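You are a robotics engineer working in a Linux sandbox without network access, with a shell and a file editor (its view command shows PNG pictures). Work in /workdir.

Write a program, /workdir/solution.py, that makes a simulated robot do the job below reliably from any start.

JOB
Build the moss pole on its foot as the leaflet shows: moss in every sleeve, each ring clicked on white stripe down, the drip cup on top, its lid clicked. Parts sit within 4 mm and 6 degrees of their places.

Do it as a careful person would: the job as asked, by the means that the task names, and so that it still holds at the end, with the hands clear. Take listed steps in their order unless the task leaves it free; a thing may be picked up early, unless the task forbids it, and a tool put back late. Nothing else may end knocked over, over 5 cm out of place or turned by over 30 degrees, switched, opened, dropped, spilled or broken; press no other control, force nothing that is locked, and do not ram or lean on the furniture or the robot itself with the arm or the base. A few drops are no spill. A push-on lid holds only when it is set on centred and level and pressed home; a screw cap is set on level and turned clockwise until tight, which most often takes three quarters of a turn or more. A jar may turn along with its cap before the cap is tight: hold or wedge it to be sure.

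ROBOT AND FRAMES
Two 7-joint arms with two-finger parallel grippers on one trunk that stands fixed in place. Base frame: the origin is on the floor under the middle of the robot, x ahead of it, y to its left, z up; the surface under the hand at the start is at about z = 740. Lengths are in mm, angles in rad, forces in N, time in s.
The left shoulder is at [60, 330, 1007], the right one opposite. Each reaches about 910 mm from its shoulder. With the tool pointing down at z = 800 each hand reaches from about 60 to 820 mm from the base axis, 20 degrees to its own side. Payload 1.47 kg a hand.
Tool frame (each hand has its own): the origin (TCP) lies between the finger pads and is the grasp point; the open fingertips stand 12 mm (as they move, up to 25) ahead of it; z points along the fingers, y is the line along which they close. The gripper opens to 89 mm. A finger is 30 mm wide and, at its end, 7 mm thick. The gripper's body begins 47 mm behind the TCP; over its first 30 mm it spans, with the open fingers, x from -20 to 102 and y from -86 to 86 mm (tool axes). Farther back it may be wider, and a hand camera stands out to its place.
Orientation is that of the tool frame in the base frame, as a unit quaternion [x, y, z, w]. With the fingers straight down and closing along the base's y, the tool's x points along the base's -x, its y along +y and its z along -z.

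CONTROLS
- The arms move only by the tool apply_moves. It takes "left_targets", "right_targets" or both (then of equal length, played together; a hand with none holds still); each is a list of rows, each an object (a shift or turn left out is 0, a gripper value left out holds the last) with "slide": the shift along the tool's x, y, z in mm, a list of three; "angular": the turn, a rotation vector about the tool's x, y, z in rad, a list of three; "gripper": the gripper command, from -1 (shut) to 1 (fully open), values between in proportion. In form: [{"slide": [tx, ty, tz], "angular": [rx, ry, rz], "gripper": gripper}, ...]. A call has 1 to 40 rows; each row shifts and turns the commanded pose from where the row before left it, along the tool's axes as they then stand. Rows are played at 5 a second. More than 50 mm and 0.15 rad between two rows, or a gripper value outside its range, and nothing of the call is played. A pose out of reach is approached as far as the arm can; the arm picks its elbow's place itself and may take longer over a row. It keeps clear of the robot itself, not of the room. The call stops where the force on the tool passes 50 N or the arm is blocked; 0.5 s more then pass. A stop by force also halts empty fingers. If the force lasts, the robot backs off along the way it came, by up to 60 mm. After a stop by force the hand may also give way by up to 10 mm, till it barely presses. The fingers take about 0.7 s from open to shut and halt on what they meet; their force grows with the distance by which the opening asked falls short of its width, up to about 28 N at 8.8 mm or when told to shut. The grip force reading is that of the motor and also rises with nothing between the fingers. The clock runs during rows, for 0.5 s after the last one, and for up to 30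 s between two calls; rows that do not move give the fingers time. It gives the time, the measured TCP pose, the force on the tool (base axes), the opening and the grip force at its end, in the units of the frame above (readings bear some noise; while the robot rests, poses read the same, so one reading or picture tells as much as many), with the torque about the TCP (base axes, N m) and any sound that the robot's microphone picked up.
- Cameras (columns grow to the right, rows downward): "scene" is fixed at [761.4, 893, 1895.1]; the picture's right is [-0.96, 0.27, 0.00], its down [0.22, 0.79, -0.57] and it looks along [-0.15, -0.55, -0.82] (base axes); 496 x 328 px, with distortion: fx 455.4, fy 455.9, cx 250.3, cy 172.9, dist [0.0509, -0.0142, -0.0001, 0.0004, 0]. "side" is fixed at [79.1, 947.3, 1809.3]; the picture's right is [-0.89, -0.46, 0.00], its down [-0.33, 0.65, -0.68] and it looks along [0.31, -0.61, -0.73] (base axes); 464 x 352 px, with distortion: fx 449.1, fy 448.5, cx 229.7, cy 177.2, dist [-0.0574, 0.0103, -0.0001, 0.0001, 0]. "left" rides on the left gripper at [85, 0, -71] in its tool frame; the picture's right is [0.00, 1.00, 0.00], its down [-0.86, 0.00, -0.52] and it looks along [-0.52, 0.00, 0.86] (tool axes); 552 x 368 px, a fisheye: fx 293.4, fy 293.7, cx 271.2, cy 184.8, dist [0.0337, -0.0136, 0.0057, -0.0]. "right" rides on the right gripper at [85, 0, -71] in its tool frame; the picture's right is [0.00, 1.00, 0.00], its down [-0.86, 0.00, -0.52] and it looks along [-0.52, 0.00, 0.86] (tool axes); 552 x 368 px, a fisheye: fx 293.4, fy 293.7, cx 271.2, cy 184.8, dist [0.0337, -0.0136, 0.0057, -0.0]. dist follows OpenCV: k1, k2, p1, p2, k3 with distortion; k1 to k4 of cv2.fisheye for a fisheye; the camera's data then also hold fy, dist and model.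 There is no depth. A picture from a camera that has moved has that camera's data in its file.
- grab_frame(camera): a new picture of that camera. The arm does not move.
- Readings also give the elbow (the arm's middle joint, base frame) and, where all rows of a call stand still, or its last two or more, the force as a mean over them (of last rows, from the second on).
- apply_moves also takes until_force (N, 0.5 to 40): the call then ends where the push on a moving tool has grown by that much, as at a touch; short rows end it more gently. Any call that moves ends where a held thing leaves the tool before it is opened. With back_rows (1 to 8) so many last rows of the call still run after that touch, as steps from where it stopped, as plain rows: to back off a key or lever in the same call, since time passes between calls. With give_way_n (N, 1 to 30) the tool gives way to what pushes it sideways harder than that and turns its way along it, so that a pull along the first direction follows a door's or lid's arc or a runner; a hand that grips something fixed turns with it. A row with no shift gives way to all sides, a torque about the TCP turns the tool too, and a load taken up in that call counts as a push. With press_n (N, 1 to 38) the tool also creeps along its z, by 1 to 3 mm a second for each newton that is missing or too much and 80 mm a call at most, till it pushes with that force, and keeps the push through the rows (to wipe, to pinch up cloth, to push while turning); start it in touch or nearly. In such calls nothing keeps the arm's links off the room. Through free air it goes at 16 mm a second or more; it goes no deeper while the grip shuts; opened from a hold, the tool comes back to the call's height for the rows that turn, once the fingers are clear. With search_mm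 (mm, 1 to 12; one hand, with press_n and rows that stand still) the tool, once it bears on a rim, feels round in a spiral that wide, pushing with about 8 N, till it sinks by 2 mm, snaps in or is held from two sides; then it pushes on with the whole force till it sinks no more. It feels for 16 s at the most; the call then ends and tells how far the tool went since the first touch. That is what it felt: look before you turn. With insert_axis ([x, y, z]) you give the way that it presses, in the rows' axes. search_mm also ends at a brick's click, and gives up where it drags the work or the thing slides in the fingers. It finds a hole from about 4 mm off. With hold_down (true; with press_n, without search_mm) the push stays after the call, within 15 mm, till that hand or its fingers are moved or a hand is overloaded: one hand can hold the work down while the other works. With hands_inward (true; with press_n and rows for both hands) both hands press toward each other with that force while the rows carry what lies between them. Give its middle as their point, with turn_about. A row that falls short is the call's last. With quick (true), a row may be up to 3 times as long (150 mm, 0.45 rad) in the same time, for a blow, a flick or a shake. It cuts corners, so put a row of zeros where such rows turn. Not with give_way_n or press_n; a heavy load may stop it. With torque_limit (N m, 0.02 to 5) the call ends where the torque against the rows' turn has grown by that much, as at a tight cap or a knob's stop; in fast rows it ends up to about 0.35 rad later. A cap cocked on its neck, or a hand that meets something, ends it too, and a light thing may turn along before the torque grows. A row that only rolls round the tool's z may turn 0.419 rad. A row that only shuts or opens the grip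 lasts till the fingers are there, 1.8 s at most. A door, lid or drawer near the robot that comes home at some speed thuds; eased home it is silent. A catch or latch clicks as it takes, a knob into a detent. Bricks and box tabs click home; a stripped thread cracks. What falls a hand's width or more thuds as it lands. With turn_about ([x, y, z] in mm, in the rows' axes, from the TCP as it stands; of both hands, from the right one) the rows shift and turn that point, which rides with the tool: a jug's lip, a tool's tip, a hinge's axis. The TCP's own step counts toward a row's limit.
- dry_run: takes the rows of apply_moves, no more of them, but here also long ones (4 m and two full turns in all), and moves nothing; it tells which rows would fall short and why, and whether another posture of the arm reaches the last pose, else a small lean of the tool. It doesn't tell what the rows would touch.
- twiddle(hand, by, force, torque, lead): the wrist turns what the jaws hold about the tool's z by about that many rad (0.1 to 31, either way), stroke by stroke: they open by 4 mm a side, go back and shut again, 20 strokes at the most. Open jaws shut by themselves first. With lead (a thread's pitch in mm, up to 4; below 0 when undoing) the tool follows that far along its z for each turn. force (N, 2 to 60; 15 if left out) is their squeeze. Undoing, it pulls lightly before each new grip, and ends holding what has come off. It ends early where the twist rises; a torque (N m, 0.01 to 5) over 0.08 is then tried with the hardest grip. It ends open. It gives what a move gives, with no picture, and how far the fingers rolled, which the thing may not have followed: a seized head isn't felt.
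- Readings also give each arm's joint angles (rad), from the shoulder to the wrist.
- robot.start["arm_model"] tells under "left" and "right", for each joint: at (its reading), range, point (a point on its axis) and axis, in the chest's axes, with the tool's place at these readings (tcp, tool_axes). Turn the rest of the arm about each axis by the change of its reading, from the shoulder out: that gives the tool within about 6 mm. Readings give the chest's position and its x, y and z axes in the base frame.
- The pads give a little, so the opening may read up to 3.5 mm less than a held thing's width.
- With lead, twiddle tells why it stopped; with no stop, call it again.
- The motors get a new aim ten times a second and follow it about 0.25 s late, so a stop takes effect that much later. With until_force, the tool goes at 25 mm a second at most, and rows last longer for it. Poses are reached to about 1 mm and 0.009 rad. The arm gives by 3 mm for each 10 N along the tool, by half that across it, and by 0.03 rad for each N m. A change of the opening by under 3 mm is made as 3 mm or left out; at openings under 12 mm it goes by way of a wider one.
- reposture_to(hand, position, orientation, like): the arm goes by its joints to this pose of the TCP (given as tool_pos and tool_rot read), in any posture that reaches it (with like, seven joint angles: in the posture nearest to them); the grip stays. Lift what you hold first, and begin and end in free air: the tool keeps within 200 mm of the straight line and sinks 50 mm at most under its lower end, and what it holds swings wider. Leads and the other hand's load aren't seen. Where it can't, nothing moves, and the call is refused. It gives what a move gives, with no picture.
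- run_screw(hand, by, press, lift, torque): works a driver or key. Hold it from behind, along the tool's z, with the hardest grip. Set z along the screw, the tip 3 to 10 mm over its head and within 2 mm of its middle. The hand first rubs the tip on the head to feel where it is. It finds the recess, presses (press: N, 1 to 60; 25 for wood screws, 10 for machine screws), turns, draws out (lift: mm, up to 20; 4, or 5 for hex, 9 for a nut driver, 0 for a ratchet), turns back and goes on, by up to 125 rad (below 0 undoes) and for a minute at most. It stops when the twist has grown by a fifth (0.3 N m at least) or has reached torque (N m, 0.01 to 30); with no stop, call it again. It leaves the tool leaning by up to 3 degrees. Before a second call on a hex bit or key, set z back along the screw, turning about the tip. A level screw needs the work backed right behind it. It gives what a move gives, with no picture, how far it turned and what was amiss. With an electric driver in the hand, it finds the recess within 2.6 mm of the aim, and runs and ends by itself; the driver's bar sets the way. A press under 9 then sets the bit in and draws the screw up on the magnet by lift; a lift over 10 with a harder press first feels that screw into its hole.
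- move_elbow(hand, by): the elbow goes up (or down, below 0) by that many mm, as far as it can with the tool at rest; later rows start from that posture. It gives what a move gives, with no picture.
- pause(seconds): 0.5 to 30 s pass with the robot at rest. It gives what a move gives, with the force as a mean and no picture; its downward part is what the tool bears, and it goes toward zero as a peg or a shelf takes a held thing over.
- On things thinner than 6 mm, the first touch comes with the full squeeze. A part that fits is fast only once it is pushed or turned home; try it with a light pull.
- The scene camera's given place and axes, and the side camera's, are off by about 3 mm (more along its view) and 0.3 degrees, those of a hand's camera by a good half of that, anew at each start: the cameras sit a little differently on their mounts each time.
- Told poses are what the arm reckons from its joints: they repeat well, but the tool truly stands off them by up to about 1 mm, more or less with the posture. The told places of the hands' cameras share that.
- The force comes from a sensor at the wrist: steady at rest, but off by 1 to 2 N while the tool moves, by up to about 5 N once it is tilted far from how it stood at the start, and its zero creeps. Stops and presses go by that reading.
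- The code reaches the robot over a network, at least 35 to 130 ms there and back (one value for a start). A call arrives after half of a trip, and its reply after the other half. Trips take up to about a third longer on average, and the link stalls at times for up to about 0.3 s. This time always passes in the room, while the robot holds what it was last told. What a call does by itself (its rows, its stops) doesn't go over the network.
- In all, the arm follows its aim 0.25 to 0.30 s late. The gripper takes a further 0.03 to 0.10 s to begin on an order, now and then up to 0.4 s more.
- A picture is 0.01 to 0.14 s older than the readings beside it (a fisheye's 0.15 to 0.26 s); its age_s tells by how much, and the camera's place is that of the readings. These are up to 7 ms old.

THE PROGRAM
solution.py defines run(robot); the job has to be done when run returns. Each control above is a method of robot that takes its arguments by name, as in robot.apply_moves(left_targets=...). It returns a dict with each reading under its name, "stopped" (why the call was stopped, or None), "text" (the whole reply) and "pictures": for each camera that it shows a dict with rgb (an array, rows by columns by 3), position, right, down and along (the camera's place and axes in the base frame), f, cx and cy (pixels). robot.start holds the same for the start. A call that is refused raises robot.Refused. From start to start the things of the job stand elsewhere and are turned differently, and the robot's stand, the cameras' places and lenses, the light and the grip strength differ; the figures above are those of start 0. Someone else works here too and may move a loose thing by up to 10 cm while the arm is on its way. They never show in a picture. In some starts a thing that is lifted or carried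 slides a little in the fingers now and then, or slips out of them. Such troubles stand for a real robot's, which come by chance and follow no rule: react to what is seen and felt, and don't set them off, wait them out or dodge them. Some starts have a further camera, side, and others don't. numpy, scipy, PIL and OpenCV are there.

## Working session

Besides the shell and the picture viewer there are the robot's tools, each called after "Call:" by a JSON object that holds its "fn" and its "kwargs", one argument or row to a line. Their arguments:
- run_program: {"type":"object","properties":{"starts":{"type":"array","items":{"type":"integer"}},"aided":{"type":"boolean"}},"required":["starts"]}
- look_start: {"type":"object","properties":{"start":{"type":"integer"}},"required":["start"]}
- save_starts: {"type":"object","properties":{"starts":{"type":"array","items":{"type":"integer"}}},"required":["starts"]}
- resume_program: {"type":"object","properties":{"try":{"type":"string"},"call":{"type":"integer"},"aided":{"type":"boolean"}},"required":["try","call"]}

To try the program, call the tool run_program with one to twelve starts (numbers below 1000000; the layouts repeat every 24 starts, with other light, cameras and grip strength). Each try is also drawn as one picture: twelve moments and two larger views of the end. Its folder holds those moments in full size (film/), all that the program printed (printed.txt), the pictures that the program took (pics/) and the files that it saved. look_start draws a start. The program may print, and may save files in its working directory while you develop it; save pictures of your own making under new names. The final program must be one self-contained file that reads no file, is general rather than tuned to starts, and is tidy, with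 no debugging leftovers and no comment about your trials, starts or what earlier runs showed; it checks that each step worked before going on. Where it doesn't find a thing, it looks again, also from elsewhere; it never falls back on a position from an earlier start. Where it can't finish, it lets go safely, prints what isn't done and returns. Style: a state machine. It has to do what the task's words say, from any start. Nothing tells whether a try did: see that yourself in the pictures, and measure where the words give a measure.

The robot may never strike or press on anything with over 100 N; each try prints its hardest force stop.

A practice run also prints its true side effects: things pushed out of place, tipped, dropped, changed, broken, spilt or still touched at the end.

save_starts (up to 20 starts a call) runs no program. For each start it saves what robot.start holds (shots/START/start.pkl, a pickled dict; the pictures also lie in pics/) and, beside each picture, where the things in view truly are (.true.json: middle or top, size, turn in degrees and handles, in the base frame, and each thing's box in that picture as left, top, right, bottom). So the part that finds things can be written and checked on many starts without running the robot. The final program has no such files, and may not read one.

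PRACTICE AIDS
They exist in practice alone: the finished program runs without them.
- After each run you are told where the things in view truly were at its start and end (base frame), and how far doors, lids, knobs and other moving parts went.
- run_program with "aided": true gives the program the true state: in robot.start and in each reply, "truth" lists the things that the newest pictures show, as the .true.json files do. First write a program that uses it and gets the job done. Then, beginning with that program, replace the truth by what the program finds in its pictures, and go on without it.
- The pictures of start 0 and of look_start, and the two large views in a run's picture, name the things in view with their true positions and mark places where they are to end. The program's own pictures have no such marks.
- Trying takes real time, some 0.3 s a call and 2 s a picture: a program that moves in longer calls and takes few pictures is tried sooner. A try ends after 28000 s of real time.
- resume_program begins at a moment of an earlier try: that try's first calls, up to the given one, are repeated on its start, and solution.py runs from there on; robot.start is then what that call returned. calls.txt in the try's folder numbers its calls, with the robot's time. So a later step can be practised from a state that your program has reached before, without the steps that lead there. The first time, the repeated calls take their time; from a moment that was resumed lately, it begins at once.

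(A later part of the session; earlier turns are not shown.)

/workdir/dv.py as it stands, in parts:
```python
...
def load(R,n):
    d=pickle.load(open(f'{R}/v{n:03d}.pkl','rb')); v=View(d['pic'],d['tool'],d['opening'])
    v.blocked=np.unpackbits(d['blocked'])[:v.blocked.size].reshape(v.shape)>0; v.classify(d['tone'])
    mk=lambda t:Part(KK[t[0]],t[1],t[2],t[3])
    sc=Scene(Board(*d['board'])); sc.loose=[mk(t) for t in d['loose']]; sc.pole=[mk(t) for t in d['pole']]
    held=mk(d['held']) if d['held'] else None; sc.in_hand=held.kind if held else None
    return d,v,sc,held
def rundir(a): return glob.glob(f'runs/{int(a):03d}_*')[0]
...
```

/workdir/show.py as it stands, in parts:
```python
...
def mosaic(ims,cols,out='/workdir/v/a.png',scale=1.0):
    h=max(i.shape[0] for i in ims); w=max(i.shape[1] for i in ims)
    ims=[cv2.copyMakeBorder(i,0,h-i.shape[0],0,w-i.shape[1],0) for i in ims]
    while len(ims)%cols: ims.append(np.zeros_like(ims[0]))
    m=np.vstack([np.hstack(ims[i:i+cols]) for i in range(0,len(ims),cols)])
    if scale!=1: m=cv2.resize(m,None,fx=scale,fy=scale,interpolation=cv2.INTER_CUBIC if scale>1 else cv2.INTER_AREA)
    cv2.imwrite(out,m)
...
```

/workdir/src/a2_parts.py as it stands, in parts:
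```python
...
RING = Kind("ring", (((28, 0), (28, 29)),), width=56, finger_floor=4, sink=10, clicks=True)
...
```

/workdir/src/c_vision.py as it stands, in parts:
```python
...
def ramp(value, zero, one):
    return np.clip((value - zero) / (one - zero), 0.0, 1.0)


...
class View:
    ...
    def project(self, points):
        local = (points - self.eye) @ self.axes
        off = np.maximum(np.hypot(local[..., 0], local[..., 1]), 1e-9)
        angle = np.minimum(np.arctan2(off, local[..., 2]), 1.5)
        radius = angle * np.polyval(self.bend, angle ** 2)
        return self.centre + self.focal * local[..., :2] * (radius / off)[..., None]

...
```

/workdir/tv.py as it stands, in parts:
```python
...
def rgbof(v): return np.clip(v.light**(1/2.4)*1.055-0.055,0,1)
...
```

```bash
cd /workdir && cat src/g_build.py; cat dev.py; cat dv.py; cat tv.py; cat mk.sh build.sh
```

```text
# --------------------------------------------------------------------------------------------
# The job
# --------------------------------------------------------------------------------------------

TOUCH_FORCE = 5.0
CLICK_FORCE = 24.0
MOST_SETBACKS = 14  # for one step of the leaflet
VIEWPOINTS = ((380, 200), (330, 460), (500, 330), (300, 280), (480, 90), (480, 500))


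class State(Enum):
    SURVEY = auto()
    CHOOSE = auto()
    APPROACH = auto()
    GRASP = auto()
    CARRY = auto()
    AIM = auto()
    SEAT = auto()
    PRESS = auto()
    CHECK = auto()
    SET_DOWN = auto()
    RECOVER = auto()
    FINISH = auto()
    GIVE_UP = auto()


class Builder:
    """The state machine. Each state has a method of its name that returns the next state."""

    def __init__(self, robot):
        self.hands = [Hand(robot, name) for name in HANDS]
        self.scene = Scene(Board(np.array([450.0, -40.0]), np.eye(2)))
        self.planner = Planner(self.scene, self.hands)
        self.first_views = [(hand, View(robot.start["pictures"][hand.name], hand.tool, hand.opening))
                            for hand in self.hands]
        for hand, view in self.first_views:
            self.block_robot(hand, view)
        self.tones = {hand: np.array([0.3, -0.35, -0.7]) for hand in self.hands}
        self.plan = self.hand = self.rim = self.seat_pose = None
        self.setbacks = self.unfound = 0
        self.trouble, self.doubts = "", []

    def run(self):
        state = State.SURVEY
        while state is not None:
            state = getattr(self, state.name.lower())()

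    def setback(self, trouble, state):
        """Notes what went wrong and goes back to a state, unless that has happened too often."""
        print(f"Step {len(self.scene.pole)}: {trouble}.")
        self.trouble, self.setbacks = trouble, self.setbacks + 1
        return state if self.setbacks <= MOST_SETBACKS else State.GIVE_UP

    # Looking and moving

    def block_robot(self, hand, view):
        other = self.planner.other(hand)
        centres, radii = arm_balls(other.arm, other.joints[None], other.opening, other.held)
        view.block_balls(centres[0], radii + 12)

    def classify(self, hand, view):
        held = [hand.held.moved(hand.tool)] if hand.held else []
        tone = view.board_tone(self.scene.board, self.scene.parts + held)
        if tone is not None:
            self.tones[hand] = tone
        view.classify(self.tones[hand])

    def look(self, hand):
        view = hand.look()
        self.block_robot(hand, view)
        self.classify(hand, view)
        return view

    def go(self, hand, posture):
        """Takes a hand to a posture by a clear way; tells whether it got there."""
        for _ in range(3):
            if np.abs(hand.joints - posture).max() < 0.05:
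                return True
            start = hand.joints
            for way in islice(self.planner.ways(hand, posture), 8):
                if all(hand.reposture(waypoint) and not hand.lost_load for waypoint in way):
                    return True
                if hand.lost_load:
                    return False
                if np.abs(hand.joints - start).max() > 0.05:
                    break
            else:
                return False
        return False

    def park(self, hand):
        parked = self.planner.parked[hand]
        return self.go(hand, parked) or (hand.rise(60) and self.go(hand, parked))

    def go_to_stop(self, stops):
        """Takes the working hand to the best of the stops that it can get to."""
        hand = self.hand
        if stops is not None:
            for index in np.argsort(stops.costs + travel_time(hand.joints, stops.postures))[:6]:
                if self.go(hand, stops.postures[index]):
                    return stops.tools[index]
                if hand.lost_load:
                    break
        return None

    def measure_load(self, view):
        """Finds how the held part sits in the fingers, and hides it in the view."""
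        hand, slack = self.hand, (4, 4, 4, 0.08)
        part, quality = fit(hand.held.moved(hand.tool), [view], slack=slack)
        if quality < 0.8:
            pad = fingertip(hand.opening) * UP
            for down, aside, tilt in product((0, 6, 13), (-7, 0, 7), (-0.22, 0, 0.22)):
                swing = turn([0, 1, 0], tilt)
                guess = hand.held.moved(pose(pad - swing @ pad + [aside, 0, down], swing))
                other, other_quality = fit(guess.moved(hand.tool), [view], slack=(8, 8, 8, 0.15))
                if other_quality > quality + 0.08:
                    part, quality = other, other_quality
        if quality > 0.45:
            held = part.moved(np.linalg.inv(hand.tool))
            hand.held = held.centred(held.middle, unit(held.axis * [1, 0, 1]))
        view.blocked |= view.parts_mask([hand.held.moved(hand.tool)], grow=3)

    def measure_socket(self, view):
        """The part that takes the next one, as this view shows it; None if it is not seen."""
        socket, best = self.scene.socket, (None, 0.45)
        for shift in ((0, 0), (6, 0), (-6, 0), (0, 6), (0, -6)):
            found = fit(socket.moved(pose([*shift, 0])), [view], self.scene.others(socket), (8, 8, 3, 0.02))
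            best = max(best, found, key=lambda result: result[1])
            if best[1] > GOOD_FIT:
                break
        return best[0]

    def let_go(self):
        self.hand.grip(finger_opening(self.hand.held.kind))
        self.hand.held = self.scene.in_hand = None

    def downward(self):
        return (-UP @ self.hand.tool[:3, :3]).tolist()

    # The states

    def survey(self):
        """Looks over the table from one viewpoint after another until everything is found."""
        scene, taken, self.first_views = self.scene, self.first_views, []
        for count, (x, y) in enumerate(VIEWPOINTS, 1):
            for hand in sorted(self.hands, key=lambda h: h.arm.outward * h.tool[1, 3]):
                if self.go(hand, self.planner.viewpoint(hand, x, y, 1130 if len(scene.pole) < 8 else 1170)):
                    taken.append((hand, self.look(hand)))
            views = [view for _, view in taken]
            if not scene.pole:
                for _ in range(2):
                    for hand, view in taken:
                        self.classify(hand, view)
                    scene.board = find_board(views) or scene.board
            if count > 1 and scene.find_foot(views):
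                scene.loose = []
                scene.find_missing(views, margin=170.0 if count == 2 else 300.0)
                if scene.unfound == 0:
                    break
        self.unfound = scene.unfound
        if not scene.pole:
            return self.setback("the foot is not to be seen", State.GIVE_UP)
        if self.hand and self.hand.held:
            return State.CARRY
        if not any(part.kind is scene.steps_left[0] for part in scene.loose):
            return self.setback(f"no {scene.steps_left[0].name} is to be seen", State.GIVE_UP)
        return State.CHOOSE

    def choose(self):
        """Picks a hand, a part and a grasp, and takes the hand over that part."""
        if not self.scene.steps_left:
            return State.FINISH
        if self.scene.unfound > self.unfound:
            return State.SURVEY
        self.unfound = self.scene.unfound
        for plan in islice(self.planner.choices(), 12):
            if self.park(self.planner.other(plan.hand)) and self.go(plan.hand, plan.posture):
                self.plan, self.hand = plan, plan.hand
                return State.APPROACH
        return self.setback(f"there is no clear way to a {self.scene.steps_left[0].name}", State.SURVEY)

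    def approach(self):
        """Looks at the part from close by and brings the open fingers down round it."""
        hand, plan = self.hand, self.plan
        self.scene.update(self.look(hand), wanted=self.scene.nearest(plan.part))
        part = self.scene.nearest(plan.part)
        if part is None or np.linalg.norm(part.middle - plan.part.middle) > 20:
            return self.setback(f"the {plan.part.kind.name} is not where it was seen", State.CHOOSE)
        grasp, opening = plan.grasp_of(part), finger_opening(part.kind)
        if angle_between(part.axis, plan.part.axis) > 0.15 or not self.planner.can_slide(hand, grasp, opening, [part]):
            return self.setback(f"the {part.kind.name} needs another grasp", State.CHOOSE)
        self.plan = replace(plan, part=part, grasp=grasp)
        above = shifted(grasp, (hand.aim[2, 3] - grasp[2, 3]) * UP)
        if not hand.slide((above, 10), (grasp, 10), opening=opening, until_force=TOUCH_FORCE):
            hand.slide((above, 20), opening=opening)
            hand.grip(FULL_OPENING)
            return self.setback("the fingers met something on their way down", State.APPROACH)
        return State.GRASP

    def grasp(self):
        """Closes the fingers if the part is still between them, and lifts it."""
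        hand, part = self.hand, self.plan.part
        hover = self.planner.hover_heights(self.plan.grasp)
        seen, quality = fit(part, [self.look(hand)], self.scene.others(part), slack=(8, 8, 3, 0.05))
        if quality > 0.4 and np.linalg.norm(seen.middle - part.middle) < 8:
            hand.grip(0)
            if abs(hand.opening - part.kind.width) < 4.5:
                hand.held, hand.snapped = seen.moved(np.linalg.inv(hand.tool)), False
                hand.held = hand.held.centred(hand.held.middle * [1, 0, 1], unit(hand.held.axis * [1, 0, 1]))
                self.scene.loose.remove(part)
                self.scene.in_hand = part.kind
                hand.rise(CLEAR_HEIGHT - part.lowest)
                return State.RECOVER if hand.lost_load else State.SET_DOWN if self.plan.relay else State.CARRY
            hand.grip(finger_opening(part.kind))
        hand.rise(hover)
        hand.grip(FULL_OPENING)
        return self.setback(f"the {part.kind.name} is not between the fingers", State.APPROACH)

    def carry(self):
        """Takes the held part to where it and the pole's top are both in view."""
        hand = self.hand
        if hand.fits_on_pole and self.park(self.planner.other(hand)):
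            if self.go_to_stop(self.planner.pole_stops(hand, hand.held)) is not None:
                return State.AIM
        if hand.lost_load:
            return State.RECOVER
        return self.setback(f"the {hand.held.kind.name} cannot go on the pole as it is held", State.SET_DOWN)

    def aim(self):
        """Measures the held part and the pole in one picture, and lines the one up over the other."""
        hand, scene = self.hand, self.scene
        view, expected = self.look(hand), scene.socket
        if hand.lost_load:
            return State.RECOVER
        self.measure_load(view)
        scene.update(view)
        socket = self.measure_socket(view)
        if socket is None:
            return self.setback("the pole's top is not to be seen", State.SURVEY)
        scene.move_pole((socket.top - scene.socket.top) * [1, 1, 0])
        held = hand.held.moved(hand.tool)
        if np.linalg.norm(scene.socket.top - expected.top) > 15 or held.lean > 0.12 or not hand.fits_on_pole:
            return self.setback("the part or the pole has shifted", State.CARRY)
        axes = turn_onto(held.axis, UP) @ hand.tool[:3, :3]
        self.rim = socket.top
        self.seat_pose = pose(self.rim - held.kind.sink * UP - axes @ hand.held.base, axes)
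        hand.slide((shifted(self.seat_pose, (held.kind.sink + LOOK_GAP - 5) * UP), 15))
        return State.RECOVER if hand.lost_load else State.SEAT

    def seat(self):
        """Lowers the part into the pole, feels for the opening if need be, and pushes it home."""
        hand, kind = self.hand, self.hand.held.kind

        def height():
            return hand.tool[2, 3] - self.seat_pose[2, 3] - kind.drop

        def lower(start, *stages, force=TOUCH_FORCE):
            legs = [(shifted(start, (left - height()) * UP), step) for left, step in stages]
            return hand.slide(*legs, until_force=force)

        hand.rest()
        amiss = (self.rim - hand.held.moved(hand.tool).base) * [1, 1, 0]
        rim, end = kind.sink - kind.drop, 0.0 if kind.drop else -4.0
        free = lower(shifted(hand.aim, amiss), (height() - 3, 5), (rim + 4, 5), (max(rim - 6, 0), 2), (end, 3))
        if not free and not hand.lost_load and rim + 6 > height() > 4:
            hand.play([{}] * 3, press_n=9, search_mm=4, insert_axis=self.downward())
            hand.aim = hand.tool
            if 4 < height() < rim - 2:
                free = lower(hand.aim, (end, 3), force=2 * TOUCH_FORCE)
        if hand.lost_load:
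            return State.RECOVER
        if height() > 4 or (free and not kind.drop):
            hand.rise(rim + LOOK_GAP - height())
            return self.setback(f"the {kind.name} did not find its seat", State.CARRY)
        if kind.clicks and not hand.snapped:
            lower(hand.aim, (height() - 11, 1.2), force=CLICK_FORCE)
            hand.slide((hand.tool, 10))
        self.seat_pose = hand.tool
        self.let_go()
        return State.PRESS if kind.clicks and not hand.snapped else State.CHECK

    def press(self):
        """Pushes a ring or the lid home with the fingertips."""
        hand, place = self.hand, self.scene.next_place()
        opening = 45.0 if place.kind is RING else 0.0
        axes = hand.tool[:3, :3]
        corner = np.array([-15.0 * np.sign(axes[2, 0]) * (abs(axes[2, 0]) > 0.08), 0.0, fingertip(opening)])
        touching = pose(place.top - axes @ corner, axes)
        hand.rise(touching[2, 3] + 15 - hand.aim[2, 3])
        hand.slide((shifted(touching, 15 * UP), 10))
        hand.grip(opening)
        hand.slide((shifted(touching, 4 * UP), 4), (shifted(touching, -16 * UP), 1.2), until_force=CLICK_FORCE + 8)
        if not hand.snapped:
            self.doubts.append(f"the {place.kind.name} of step {len(self.scene.pole)} was not heard to click")
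        hand.rise(15)
        return State.CHECK

    def check(self):
        """Draws the hand back and looks whether the part sits on the pole."""
        hand, place = self.hand, self.scene.next_place()
        hand.rise(max(place.top[2] + 50 - hand.aim[2, 3], 30))
        hand.grip(FULL_OPENING)
        view = self.look(hand)
        if not self.scene.shows_seated([view]):
            return self.setback(f"the {place.kind.name} is not seen in its place", State.SURVEY)
        self.scene.pole.append(place)
        self.scene.update(view)
        self.setbacks = 0
        return State.CHOOSE

    def set_down(self):
        """Stands the held part on a free spot of the board, to take it anew."""
        hand = self.hand
        tool = self.go_to_stop(self.planner.spot_stops(hand, hand.held))
        if hand.lost_load:
            return State.RECOVER
        if tool is None:
            return self.setback(f"there is no room to put the {hand.held.kind.name} down", State.GIVE_UP)
        planned, view = hand.held.moved(tool), self.look(hand)
        self.measure_load(view)
        self.scene.update(view)
        axes = turn_onto(tool[:3, :3] @ hand.held.axis, planned.axis) @ tool[:3, :3]
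        tool = pose(planned.middle - axes @ hand.held.middle, axes)
        if (min(part.distance(planned.middle) for part in self.scene.parts) < planned.kind.radius + 15
                or not self.planner.can_slide(hand, tool, hand.opening, [])):
            return self.setback("the spot is not free", State.SET_DOWN)
        hand.slide((shifted(tool, 60 * UP), 20))
        hand.slide((shifted(tool, 8 * UP), 5), (shifted(tool, -8 * UP), 2), until_force=TOUCH_FORCE)
        if hand.lost_load:
            return State.RECOVER
        self.scene.loose.append(self.scene.rested(hand.held.moved(hand.tool)))
        self.let_go()
        hand.rise(self.planner.hover_heights(hand.aim))
        hand.grip(FULL_OPENING)
        self.scene.update(self.look(hand))
        self.setbacks += 1
        return State.CHOOSE if self.setbacks <= MOST_SETBACKS else State.GIVE_UP

    def recover(self):
        """Opens the empty hand and looks for the part that has left it."""
        hand, kind = self.hand, self.hand.held.kind
        hand.held = self.scene.in_hand = None
        hand.rise(max(CLEAR_HEIGHT + 60 - hand.aim[2, 3], 40))
        hand.grip(FULL_OPENING)
        return self.setback(f"the {kind.name} has slipped out of the fingers", State.SURVEY)

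    def finish(self):
        for hand in self.hands:
            self.park(hand)
        print("Not sure: " + "; ".join(self.doubts) + "." if self.doubts else "The moss pole is built.")

    def give_up(self):
        """Puts down what is held, takes the hands away and tells what is left to do."""
        self.setbacks = 0
        while self.hand and self.hand.held and self.set_down() is State.SET_DOWN:
            pass
        for hand in self.hands:
            if not hand.held:
                self.park(hand)
        left = ", ".join(kind.name for kind in self.scene.steps_left)
        print(f"Not done, because {self.trouble}. Still to go on the pole: {left}.")


def run(robot):
    Builder(robot).run()


# ---- practice logging (not part of the final program) ----
import pickle as _pk, time as _tm, traceback as _tb
_L={'n':0,'clock':0,'truth':None,'force':None}
def _f(v,d=1): return np.round(np.asarray(v,float),d).tolist()
def _p(p): return None if p is None else f"{p.kind.name}{_f(p.middle)}/{np.degrees(p.lean):.0f}"
_read=Hand.read
def _rd(self,reply):
    _read(self,reply); _L['clock']=reply.get('clock',0); _L['force']=reply.get(self.name+'_ft_force')
    ex=[l for l in reply.get('text','').split('\n') if l.startswith('heard') or 'since the first touch' in l]
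    if self.stopped or ex: print(f"      !{_L['clock']} {self.name} at {_f(self.tool[:3,3])} F{_L['force']} w{self.opening}",str(self.stopped)[:110],ex)
Hand.read=_rd
_rep=Hand.reposture
def _rp(self,q):
    ok=_rep(self,q)
    if not ok or np.abs(self.joints-q).max()>.06: print('      reposture',self.name,ok,_f(self.arm.tools(q[None])[0,:3,3],0),_f(q,2),_f(self.joints-q,2))
    return ok
Hand.reposture=_rp
def _hl(self):
    self.rest(); r=self.robot.grab_frame(camera=self.name); _L['pic']=dict(r['pictures'][self.name]); _L['truth']=r.get('truth')
    return View(_L['pic'],self.tool,self.opening)
Hand.look=_hl
_look=Builder.look
def _lk(self,hand):
    v=_look(self,hand); _L['n']+=1; sc=self.scene; o=self.planner.other(hand)
    pp=lambda p:(p.kind.name,p.base,p.axis,p.sunk)
    _pk.dump(dict(pic=_L['pic'],truth=_L['truth'],hand=hand.name,tool=hand.tool,opening=hand.opening,blocked=np.packbits(v.blocked),tone=self.tones[hand],joints=hand.joints,other=o.joints,
        held=pp(hand.held) if hand.held else None,loose=[pp(p) for p in sc.loose],pole=[pp(p) for p in sc.pole],board=(sc.board.middle,sc.board.axes),state=_L['state']),open(f"v{_L['n']:03d}.pkl",'wb'))
    return v
Builder.look=_lk
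_fit=fit
def fit(*a,**k):
    r=_fit(*a,**k); _L['fits'].append(r); return r
_L['fits']=[]
def _wrap(name):
    f=getattr(Builder,name)
    def g(self):
        _L['state']=name; t=_tm.process_time(); _L['fits']=[]; r=f(self); h=self.hand; sc=self.scene; x=''
        if name=='survey': x=f"board{_f(sc.board.middle)} "+' '.join(_p(p) for p in sc.parts)
        if name=='choose' and r is State.APPROACH: p=self.plan; x=f"{h.name} {_p(p.part)} relay={p.relay} cost{p.cost:.1f} z{_f(p.grasp[:3,2],2)} q{_f(p.posture,1)}"
        if name=='approach': x=_p(self.plan.part)
        if name in('grasp','check') and _L['fits']: x=f"{_p(_L['fits'][0][0])} q{_L['fits'][0][1]:.2f}"
        if name in('grasp','aim','seat') and h.held: x+=f" held{_f(h.held.base)} tilt{np.degrees(h.held.axis[0]):.1f} w{h.opening}"
        if name=='aim' and _L['fits']: x+=f" qh{_L['fits'][0][1]:.2f} n{len(_L['fits'])} rim{_f(self.rim) if self.rim is not None else None} qs{_L['fits'][-1][1]:.2f} seat{_f(self.seat_pose[:3,3]) if self.seat_pose is not None else None}"
        if name=='seat': x+=f" at{_f(h.tool[:3,3])} snapped={h.snapped}"
        print(f"{_L['clock']:6.1f} v{_L['n']} {name}->{r.name if r else None} cpu{_tm.process_time()-t:.1f} {x}")
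        return r
    setattr(Builder,name,g)
for _s in State: _wrap(_s.name.lower())
from tv import *
import sys
KK={k.name:k for k in (FOOT,SLEEVE,MOSS,RING,CUP,LID)}
def load(R,n):
    d=pickle.load(open(f'{R}/v{n:03d}.pkl','rb')); v=View(d['pic'],d['tool'],d['opening'])
    v.blocked=np.unpackbits(d['blocked'])[:v.blocked.size].reshape(v.shape)>0; v.classify(d['tone'])
    mk=lambda t:Part(KK[t[0]],t[1],t[2],t[3])
    sc=Scene(Board(*d['board'])); sc.loose=[mk(t) for t in d['loose']]; sc.pole=[mk(t) for t in d['pole']]
    held=mk(d['held']) if d['held'] else None; sc.in_hand=held.kind if held else None
    return d,v,sc,held
def rundir(a): return glob.glob(f'runs/{int(a):03d}_*')[0]
if __name__=='__main__':
    R=rundir(sys.argv[1]); ims=[]; mode=sys.argv[2]
    for n in map(int,sys.argv[3:]):
        d,v,sc,held=load(R,n); P=[p for p in sc.parts if p.sunk<p.kind.height]+([held.moved(d['tool'])] if held else [])
        if 'o' in mode or 'r' in mode:
            im=draw(v,P if 'o' in mode else [],sc=1,others=P); cv2.putText(im,f"{n} {d['state']}",(3,14),0,.5,(0,0,255),1); ims.append(im)
        if 'm' in mode: ims.append(marks(v))
    mosaic(ims,3 if len(ims)>4 and len(ims)%3==0 or len(ims)==3 or len(ims)==5 else 2 if len(ims)>1 else 1)
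from lib import *
import pickle,json,glob,time
from show import mosaic
KN={'sleeve':SLEEVE,'core':MOSS,'ring':RING,'cup':CUP,'lid':LID,'foot':FOOT}
def rgbof(v): return np.clip(v.light**(1/2.4)*1.055-0.055,0,1)
def toolof(d,h): return pose(d[h+'_tool_pos'],Rotation.from_quat(d[h+'_tool_rot']).as_matrix())
def mkview(p,d,h): return View(p,toolof(d,h),d[h+'_grip_width'])
def tboard(T):
    b=[t for t in T if 'board' in t['name']][0]; a=np.radians(b['yaw']+90)
    return Board(np.array(b['centre'][:2]),turn(UP,a)[:2,:2])
def tparts(T):
    out=[]
    for t in T:
        k=KN.get(t['name'].split()[-1])
        if k:
            c=np.array(t['centre']); 
            if t['tilt']==0: c[2]=t['foot_top_z'][0]+k.height/2
            p=Part(k,c-UP*k.height/2); p.tilt=t['tilt']; out.append(p)
    return out
def starttruth(s):
    T={}
    for f in glob.glob(f'shots/{s}/pics/*.true.json'):
        for t in json.load(open(f))['things']: T[(t['name'],tuple(t['centre']))]=t
    return list(T.values())
def draw(view,parts,sc=2,edges=True,others=()):
    im=cv2.resize((rgbof(view)[:,:,::-1]*255).astype(np.uint8),None,fx=sc,fy=sc,interpolation=cv2.INTER_CUBIC)
    for p in parts:
        pts,px,n=view.outline(p,view.hidden(p,others))
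        if len(px)==0: continue
        o,c=view.find_edges(view.hints[p.kind],px,n,3)
        for a,b,oo,cc in zip(px,n,o,c):
            good=cc>least_contrast(p.kind) and abs(oo)<1.5
            cv2.circle(im,tuple(np.round(((a+.5)*sc-.5)*16).astype(int)),16,(0,255,255) if good else (0,0,255),-1,cv2.LINE_AA,4)
    return im
def marks(view):
    im=(rgbof(view)[:,:,::-1]*110).astype(np.uint8).copy()
    im[view.pale]=(170,210,230)
    for k,c in {CUP:(255,0,255),FOOT:(150,150,150),SLEEVE:(0,0,200),MOSS:(0,200,200),RING:(0,200,0),LID:(255,0,0)}.items(): im[view.marks[k]]=c
    im[view.blocked]//=3
    return im
cd /workdir; bash build.sh; if [ "$1" = final ]; then cp lib.py solution.py; else cat lib.py dev.py > solution.py; fi; python -c "import solution" && wc -l solution.py
cd /workdir; cat src/00_head.py src/a_geom.py <(echo; echo) src/a2_parts.py $(ls src/[c-d]_*.py) src/b_arm.py $(ls src/[e-z]_*.py 2>/dev/null) > lib.py
```

```bash
cd /workdir && ls runs runs/007_start1 | head -80; cat runs/007_start1/printed.txt; cat t_ring.py; cat show.py
```

```text
runs:
003_start1
004_start1
005_start1
006_start14
007_start1

runs/007_start1:
calls.txt
film
film.png
pics
printed.txt
solution.py
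v001.pkl
v002.pkl
v003.pkl
v004.pkl
v005.pkl
v006.pkl
v007.pkl
v008.pkl
v009.pkl
v010.pkl
v011.pkl
v012.pkl
v013.pkl
v014.pkl
v015.pkl
v016.pkl
v017.pkl
v018.pkl
v019.pkl
v020.pkl
v021.pkl
v022.pkl
v023.pkl
v024.pkl
v025.pkl
v026.pkl
v027.pkl
  23.6 v4 survey->CHOOSE cpu8.1 board[480.0, -64.0] sleeve[586.8, 73.4, 791.5]/0 sleeve[572.8, 354.0, 791.5]/0 moss[487.3, 95.4, 788.5]/0 moss[526.5, 175.6, 788.5]/0 ring[385.4, -298.6, 763.5]/0 ring[331.7, -144.0, 763.5]/0 lid[531.4, -394.5, 762.5]/0 cup[552.2, -278.1, 774.0]/0 sleeve[452.0, 193.6, 791.5]/0 moss[343.5, 40.0, 788.5]/0 ring[322.7, -37.2, 763.5]/0 foot[489.2, -62.0, 763.0]/0
  35.3 v4 choose->APPROACH cpu2.9 left sleeve[586.8, 73.4, 791.5]/0 relay=False cost6.2 z[0.0, 0.0, -1.0] q[-0.1, 0.6, 0.7, 1.6, -0.4, 1.1, 1.5]
  39.9 v5 approach->GRASP cpu0.1 sleeve[582.6, 77.4, 791.5]/0
  44.6 v6 grasp->CARRY cpu0.1 sleeve[582.5, 77.4, 793.3]/1 q0.94 held[-0.4, 0.0, 75.6] tilt0.7 w47.5
  45.8 v6 carry->AIM cpu0.1 
  48.6 v7 aim->SEAT cpu0.1  held[-0.4, -1.9, 76.9] tilt0.8 w47.5 qh0.97 n2 rim[488.1, -58.0, 778.7] qs1.00 seat[487.9, -60.0, 839.6]
      !53.5 left at [487.9, -60.0, 838.4] F[-1.0, 0.2, 0.4] w47.5 stopped in row 15 (left hand): the force on the tool changed by as much as was asked; the commanded pose now l []
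  54.8 v7 seat->CHECK cpu0.0  at[487.9, -60.0, 838.4] snapped=False
  58.2 v8 check->CHOOSE cpu0.1 sleeve[488.3, -58.1, 805.0]/0 q0.87
  66.4 v8 choose->APPROACH cpu3.4 right moss[487.3, 95.4, 788.5]/0 relay=False cost6.2 z[0.0, 0.0, -1.0] q[0.2, 0.6, 0.7, 1.5, -0.5, 1.1, 2.4]
  71.3 v9 approach->GRASP cpu0.1 moss[483.7, 102.4, 788.5]/0
  76.0 v10 grasp->CARRY cpu0.1 moss[483.6, 102.4, 785.1]/1 q0.89 held[-0.8, 0.0, 83.7] tilt1.0 w40.4
  77.5 v10 carry->AIM cpu0.1 
  80.3 v11 aim->SEAT cpu0.1  held[-0.9, -0.5, 83.5] tilt1.2 w40.4 qh0.87 n2 rim[489.2, -57.3, 845.0] qs0.75 seat[488.6, -56.3, 846.6]
  88.6 v11 seat->CHECK cpu0.0  at[488.9, -56.0, 876.1] snapped=False
  91.8 v12 check->CHOOSE cpu0.1 ring[332.4, -138.3, 759.6]/5 q0.71
      reposture left True [381.0, -298.0, 879.0] [0.64, 1.08, 1.05, 1.06, -1.08, 1.35, 1.28] [0.03, -0.03, -0.07, -0.01, 0.06, -0.02, -0.02]
 100.3 v12 choose->APPROACH cpu2.4 left ring[385.4, -298.6, 763.5]/0 relay=False cost11.7 z[0.19, -0.05, -0.98] q[0.6, 1.1, 1.0, 1.1, -1.1, 1.4, 1.3]
 106.5 v13 approach->GRASP cpu0.1 ring[385.4, -294.3, 763.5]/0
 111.3 v14 grasp->CARRY cpu0.1 ring[385.6, -294.3, 766.3]/0 q0.88 held[-1.4, 0.0, 25.3] tilt11.8 w55.6
 113.0 v14 carry->AIM cpu0.1 
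 116.1 v15 aim->SEAT cpu0.3  held[-1.0, -1.2, 25.8] tilt9.2 w55.6 qh0.76 n33 rim[487.8, -58.4, 847.6] qs0.96 seat[485.7, -61.1, 863.2]
      !120.6 left at [486.3, -61.5, 866.0] F[-0.2, 0.8, 1.0] w55.6 stopped in row 13 (left hand): the force on the tool changed by as much as was asked; the commanded pose now l []
 125.8 v15 seat->PRESS cpu0.0  at[485.5, -61.8, 865.9] snapped=False
      !133.8 left at [497.5, -52.7, 889.6] F[-5.3, 10.5, 28.7] w43.2 None ['heard: snap']
 135.2 v15 press->CHECK cpu0.0 
 138.6 v16 check->CHOOSE cpu0.1 ring[486.4, -60.6, 848.7]/1 q0.74
 145.6 v16 choose->APPROACH cpu2.0 right sleeve[452.0, 193.6, 791.5]/0 relay=False cost8.3 z[0.0, 0.0, -1.0] q[0.5, 0.9, 0.8, 1.2, -0.6, 1.3, 1.7]
 150.2 v17 approach->GRASP cpu0.1 sleeve[445.6, 197.7, 791.5]/0
 155.0 v18 grasp->CARRY cpu0.1 sleeve[445.0, 197.8, 787.9]/0 q0.99 held[-0.8, -0.0, 81.0] tilt0.4 w47.5
      reposture right True [488.0, -12.0, 971.0] [-0.29, 0.39, 1.09, 1.75, -0.37, 1.22, 2.47] [0.05, -0.03, -0.07, 0.0, 0.04, -0.01, -0.03]
 156.7 v18 carry->AIM cpu0.1 
 159.5 v19 aim->SEAT cpu0.1  held[-0.7, -0.3, 81.1] tilt-0.3 w47.5 qh0.96 n4 rim[488.5, -56.7, 862.8] qs0.86 seat[488.2, -57.8, 927.9]
      !164.6 right at [488.1, -57.0, 926.5] F[0.0, 0.3, 0.7] w47.5 stopped in row 15 (right hand): the force on the tool changed by as much as was asked; the commanded pose now  []
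 165.6 v19 seat->CHECK cpu0.0  at[488.1, -57.0, 926.4] snapped=False
 169.1 v20 check->CHOOSE cpu0.1 sleeve[488.8, -56.8, 887.8]/0 q0.83
 173.5 v20 choose->APPROACH cpu2.4 right moss[343.5, 40.0, 788.5]/0 relay=False cost6.9 z[0.0, 0.0, -1.0] q[-1.0, -0.3, 1.8, 2.2, 0.4, 0.9, 1.7]
 178.1 v21 approach->GRASP cpu0.1 moss[342.1, 45.5, 788.5]/0
 182.8 v22 grasp->CARRY cpu0.1 moss[341.8, 46.0, 785.2]/1 q0.95 held[-1.9, 0.0, 83.8] tilt1.0 w40.0
      reposture right False [476.0, -12.0, 1043.0] [-0.37, 0.38, 1.24, 1.61, -0.38, 1.42, 2.23] [-0.43, -0.65, 0.39, 0.47, 0.69, -0.37, -0.49]
 185.8 v22 carry->AIM cpu0.4 
 188.5 v23 aim->SEAT cpu0.1  held[-2.3, -0.0, 83.9] tilt1.5 w40.0 qh0.97 n6 rim[487.8, -58.0, 932.0] qs0.97 seat[487.8, -58.0, 934.0]
 196.6 v23 seat->CHECK cpu0.0  at[488.0, -58.3, 963.3] snapped=False
 199.9 v24 check->CHOOSE cpu0.1 ring[330.6, -138.5, 756.8]/10 q0.88
 208.9 v24 choose->APPROACH cpu1.5 left ring[331.3, -138.5, 759.0]/10 relay=False cost11.7 z[0.13, -0.05, -0.99] q[0.2, 0.4, 0.9, 2.0, -0.6, 0.9, 0.1]
 215.3 v25 approach->GRASP cpu0.1 ring[335.1, -139.3, 760.0]/12
 220.0 v26 grasp->CARRY cpu0.1 ring[333.7, -140.1, 762.6]/12 q0.66 held[-0.3, 0.0, 25.5] tilt11.3 w54.8
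 223.3 v26 carry->AIM cpu0.4 
Step 6: the part or the pole has shifted.
 224.4 v27 aim->CARRY cpu0.2  held[6.1, -2.3, 20.1] tilt-0.6 w54.8 qh0.57 n29 rim[487.8, -58.0, 932.0] qs1.00 seat[488.2, -58.3, 963.5]
Step 6: the ring cannot go on the pole as it is held.
 224.4 v27 carry->SET_DOWN cpu0.0 
Step 6: there is no room to put the ring down.
 224.4 v27 set_down->GIVE_UP cpu0.0 
Step 6: there is no room to put the ring down.
 224.4 v27 set_down->GIVE_UP cpu0.0 
Not done, because there is no room to put the ring down. Still to go on the pole: ring, sleeve, moss, ring, cup, lid.
 224.4 v27 give_up->None cpu0.0 
from dv import *
R=rundir(7); ims=[]
def show(v,p,tag):
    r,q=fit(p,[v],slack=(8,8,5,0.25)); print(tag,(r.middle-p.middle).round(1),np.degrees(r.axis[:2]).round(1),round(q,2),'view angle %.0f'%np.degrees(angle_between(v.eye-p.middle,UP)),'range %.0f'%np.linalg.norm(v.eye-p.middle))
    im=draw(v,[r],sc=2); c=(v.project(r.middle)*2).astype(int); im=cv2.copyMakeBorder(im,200,200,200,200,0); ims.append(im[c[1]+20:c[1]+380,c[0]+10:c[0]+390])
for n in (12,13,14,15,24,25,26,27):
    d,v,sc,held=load(R,n)
    T=[t for t in d['truth'] if 'ring' in t['name']]; t=min(T,key=lambda t:np.linalg.norm(np.array(t['centre'])-d['tool'][:3,3]+(0 if n not in(12,24) else np.array([0,0,300]))))
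    show(v,Part(RING,np.array(t['centre'])-UP*14.5),f"{n} tilt{t['tilt']}")
b=tboard(starttruth(14))
for n in ('tr1','tr2','ring0','sv0'):
    p=pickle.load(open(f'runs/006_start14/{n}.pkl','rb')); v=mkview(p,p['read'],'right'); v.classify(v.board_tone(b,[]))
    T=[t for t in p['truth'] if 'ring' in t['name']]; t=min(T,key=lambda t:np.linalg.norm(np.array(t['centre'])-p['read']['right_tool_pos']))
    show(v,Part(RING,np.array(t['centre'])-UP*14.5),f"{n} tilt{t['tilt']}")
mosaic(ims,4)
import sys,pickle,cv2,numpy as np
def mosaic(ims,cols,out='/workdir/v/a.png',scale=1.0):
    h=max(i.shape[0] for i in ims); w=max(i.shape[1] for i in ims)
    ims=[cv2.copyMakeBorder(i,0,h-i.shape[0],0,w-i.shape[1],0) for i in ims]
    while len(ims)%cols: ims.append(np.zeros_like(ims[0]))
    m=np.vstack([np.hstack(ims[i:i+cols]) for i in range(0,len(ims),cols)])
    if scale!=1: m=cv2.resize(m,None,fx=scale,fy=scale,interpolation=cv2.INTER_CUBIC if scale>1 else cv2.INTER_AREA)
    cv2.imwrite(out,m)
if __name__=='__main__':
    R=sys.argv[1]; ims=[]
    for n in sys.argv[3:]:
        im=np.ascontiguousarray(pickle.load(open(f'{R}/{n}.pkl','rb'))['rgb'][:,:,::-1]); cv2.putText(im,n,(3,14),0,.5,(0,0,255),1); ims.append(im)
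    mosaic(ims,int(sys.argv[2]))
```

View /workdir/v/a.png

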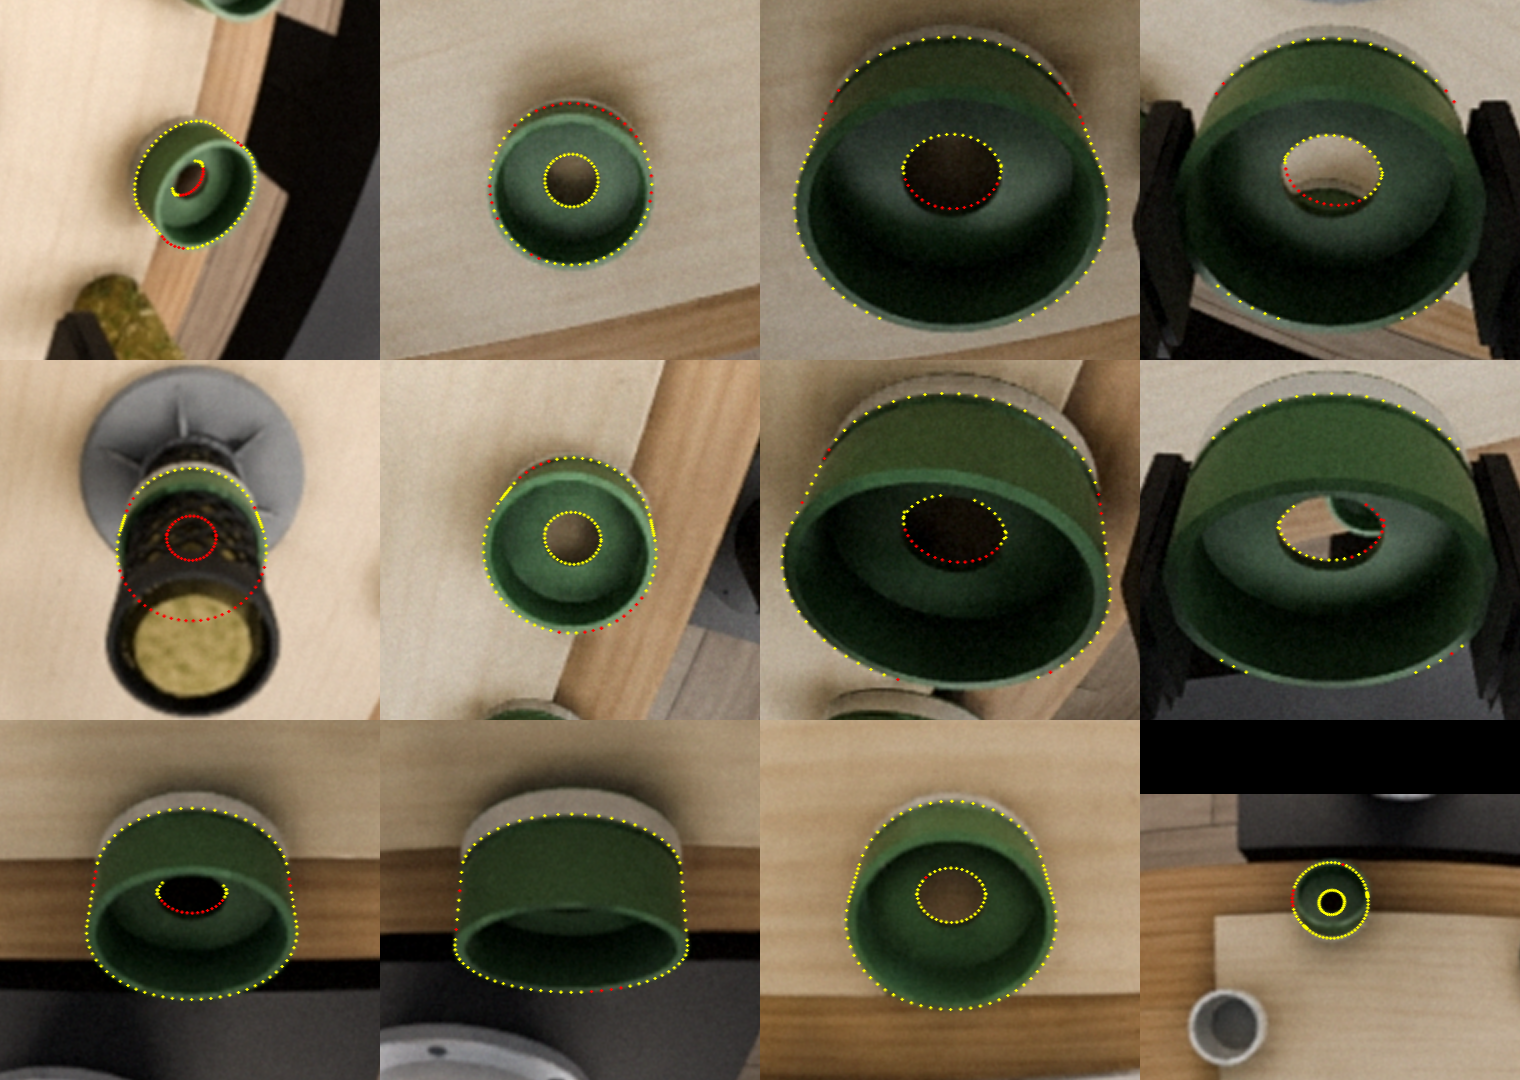

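```bash
cd /workdir && cat > t_tone.py <<'E'
from dv import *
R=rundir(7); ims=[]
for n in (13,25,14,15):
    d,v,sc,held=load(R,n)
    red,blue,light=cv2.split(v.tones-d['tone'].astype(np.float32)); warm, green = 0.54 * red - 0.84 * blue, -0.84 * red - 0.54 * blue
    T=[t for t in d['truth'] if 'ring' in t['name']]; t=min(T,key=lambda t:np.linalg.norm(np.array(t['centre'])-d['tool'][:3,3]))
    c=v.project(np.array(t['centre'])).astype(int); s=np.s_[max(c[1]-95,0):c[1]+95,c[0]-95:c[0]+95]
    new=ramp(red,-0.08,-0.33)*ramp(green,0.1,0.35)*ramp(blue,0.7,0.4)
    g=lambda a:cv2.cvtColor((np.clip(a[s],0,1)*255).astype(np.uint8),cv2.COLOR_GRAY2BGR)
    ims+=[(rgbof(v)[s][:,:,::-1]*255).astype(np.uint8),g(v.hints[RING]),g(new),g(ramp(green,0.08,0.33))]
mosaic(ims,4,scale=1.5)
E
python t_tone.py
```

```text
(no output)
```

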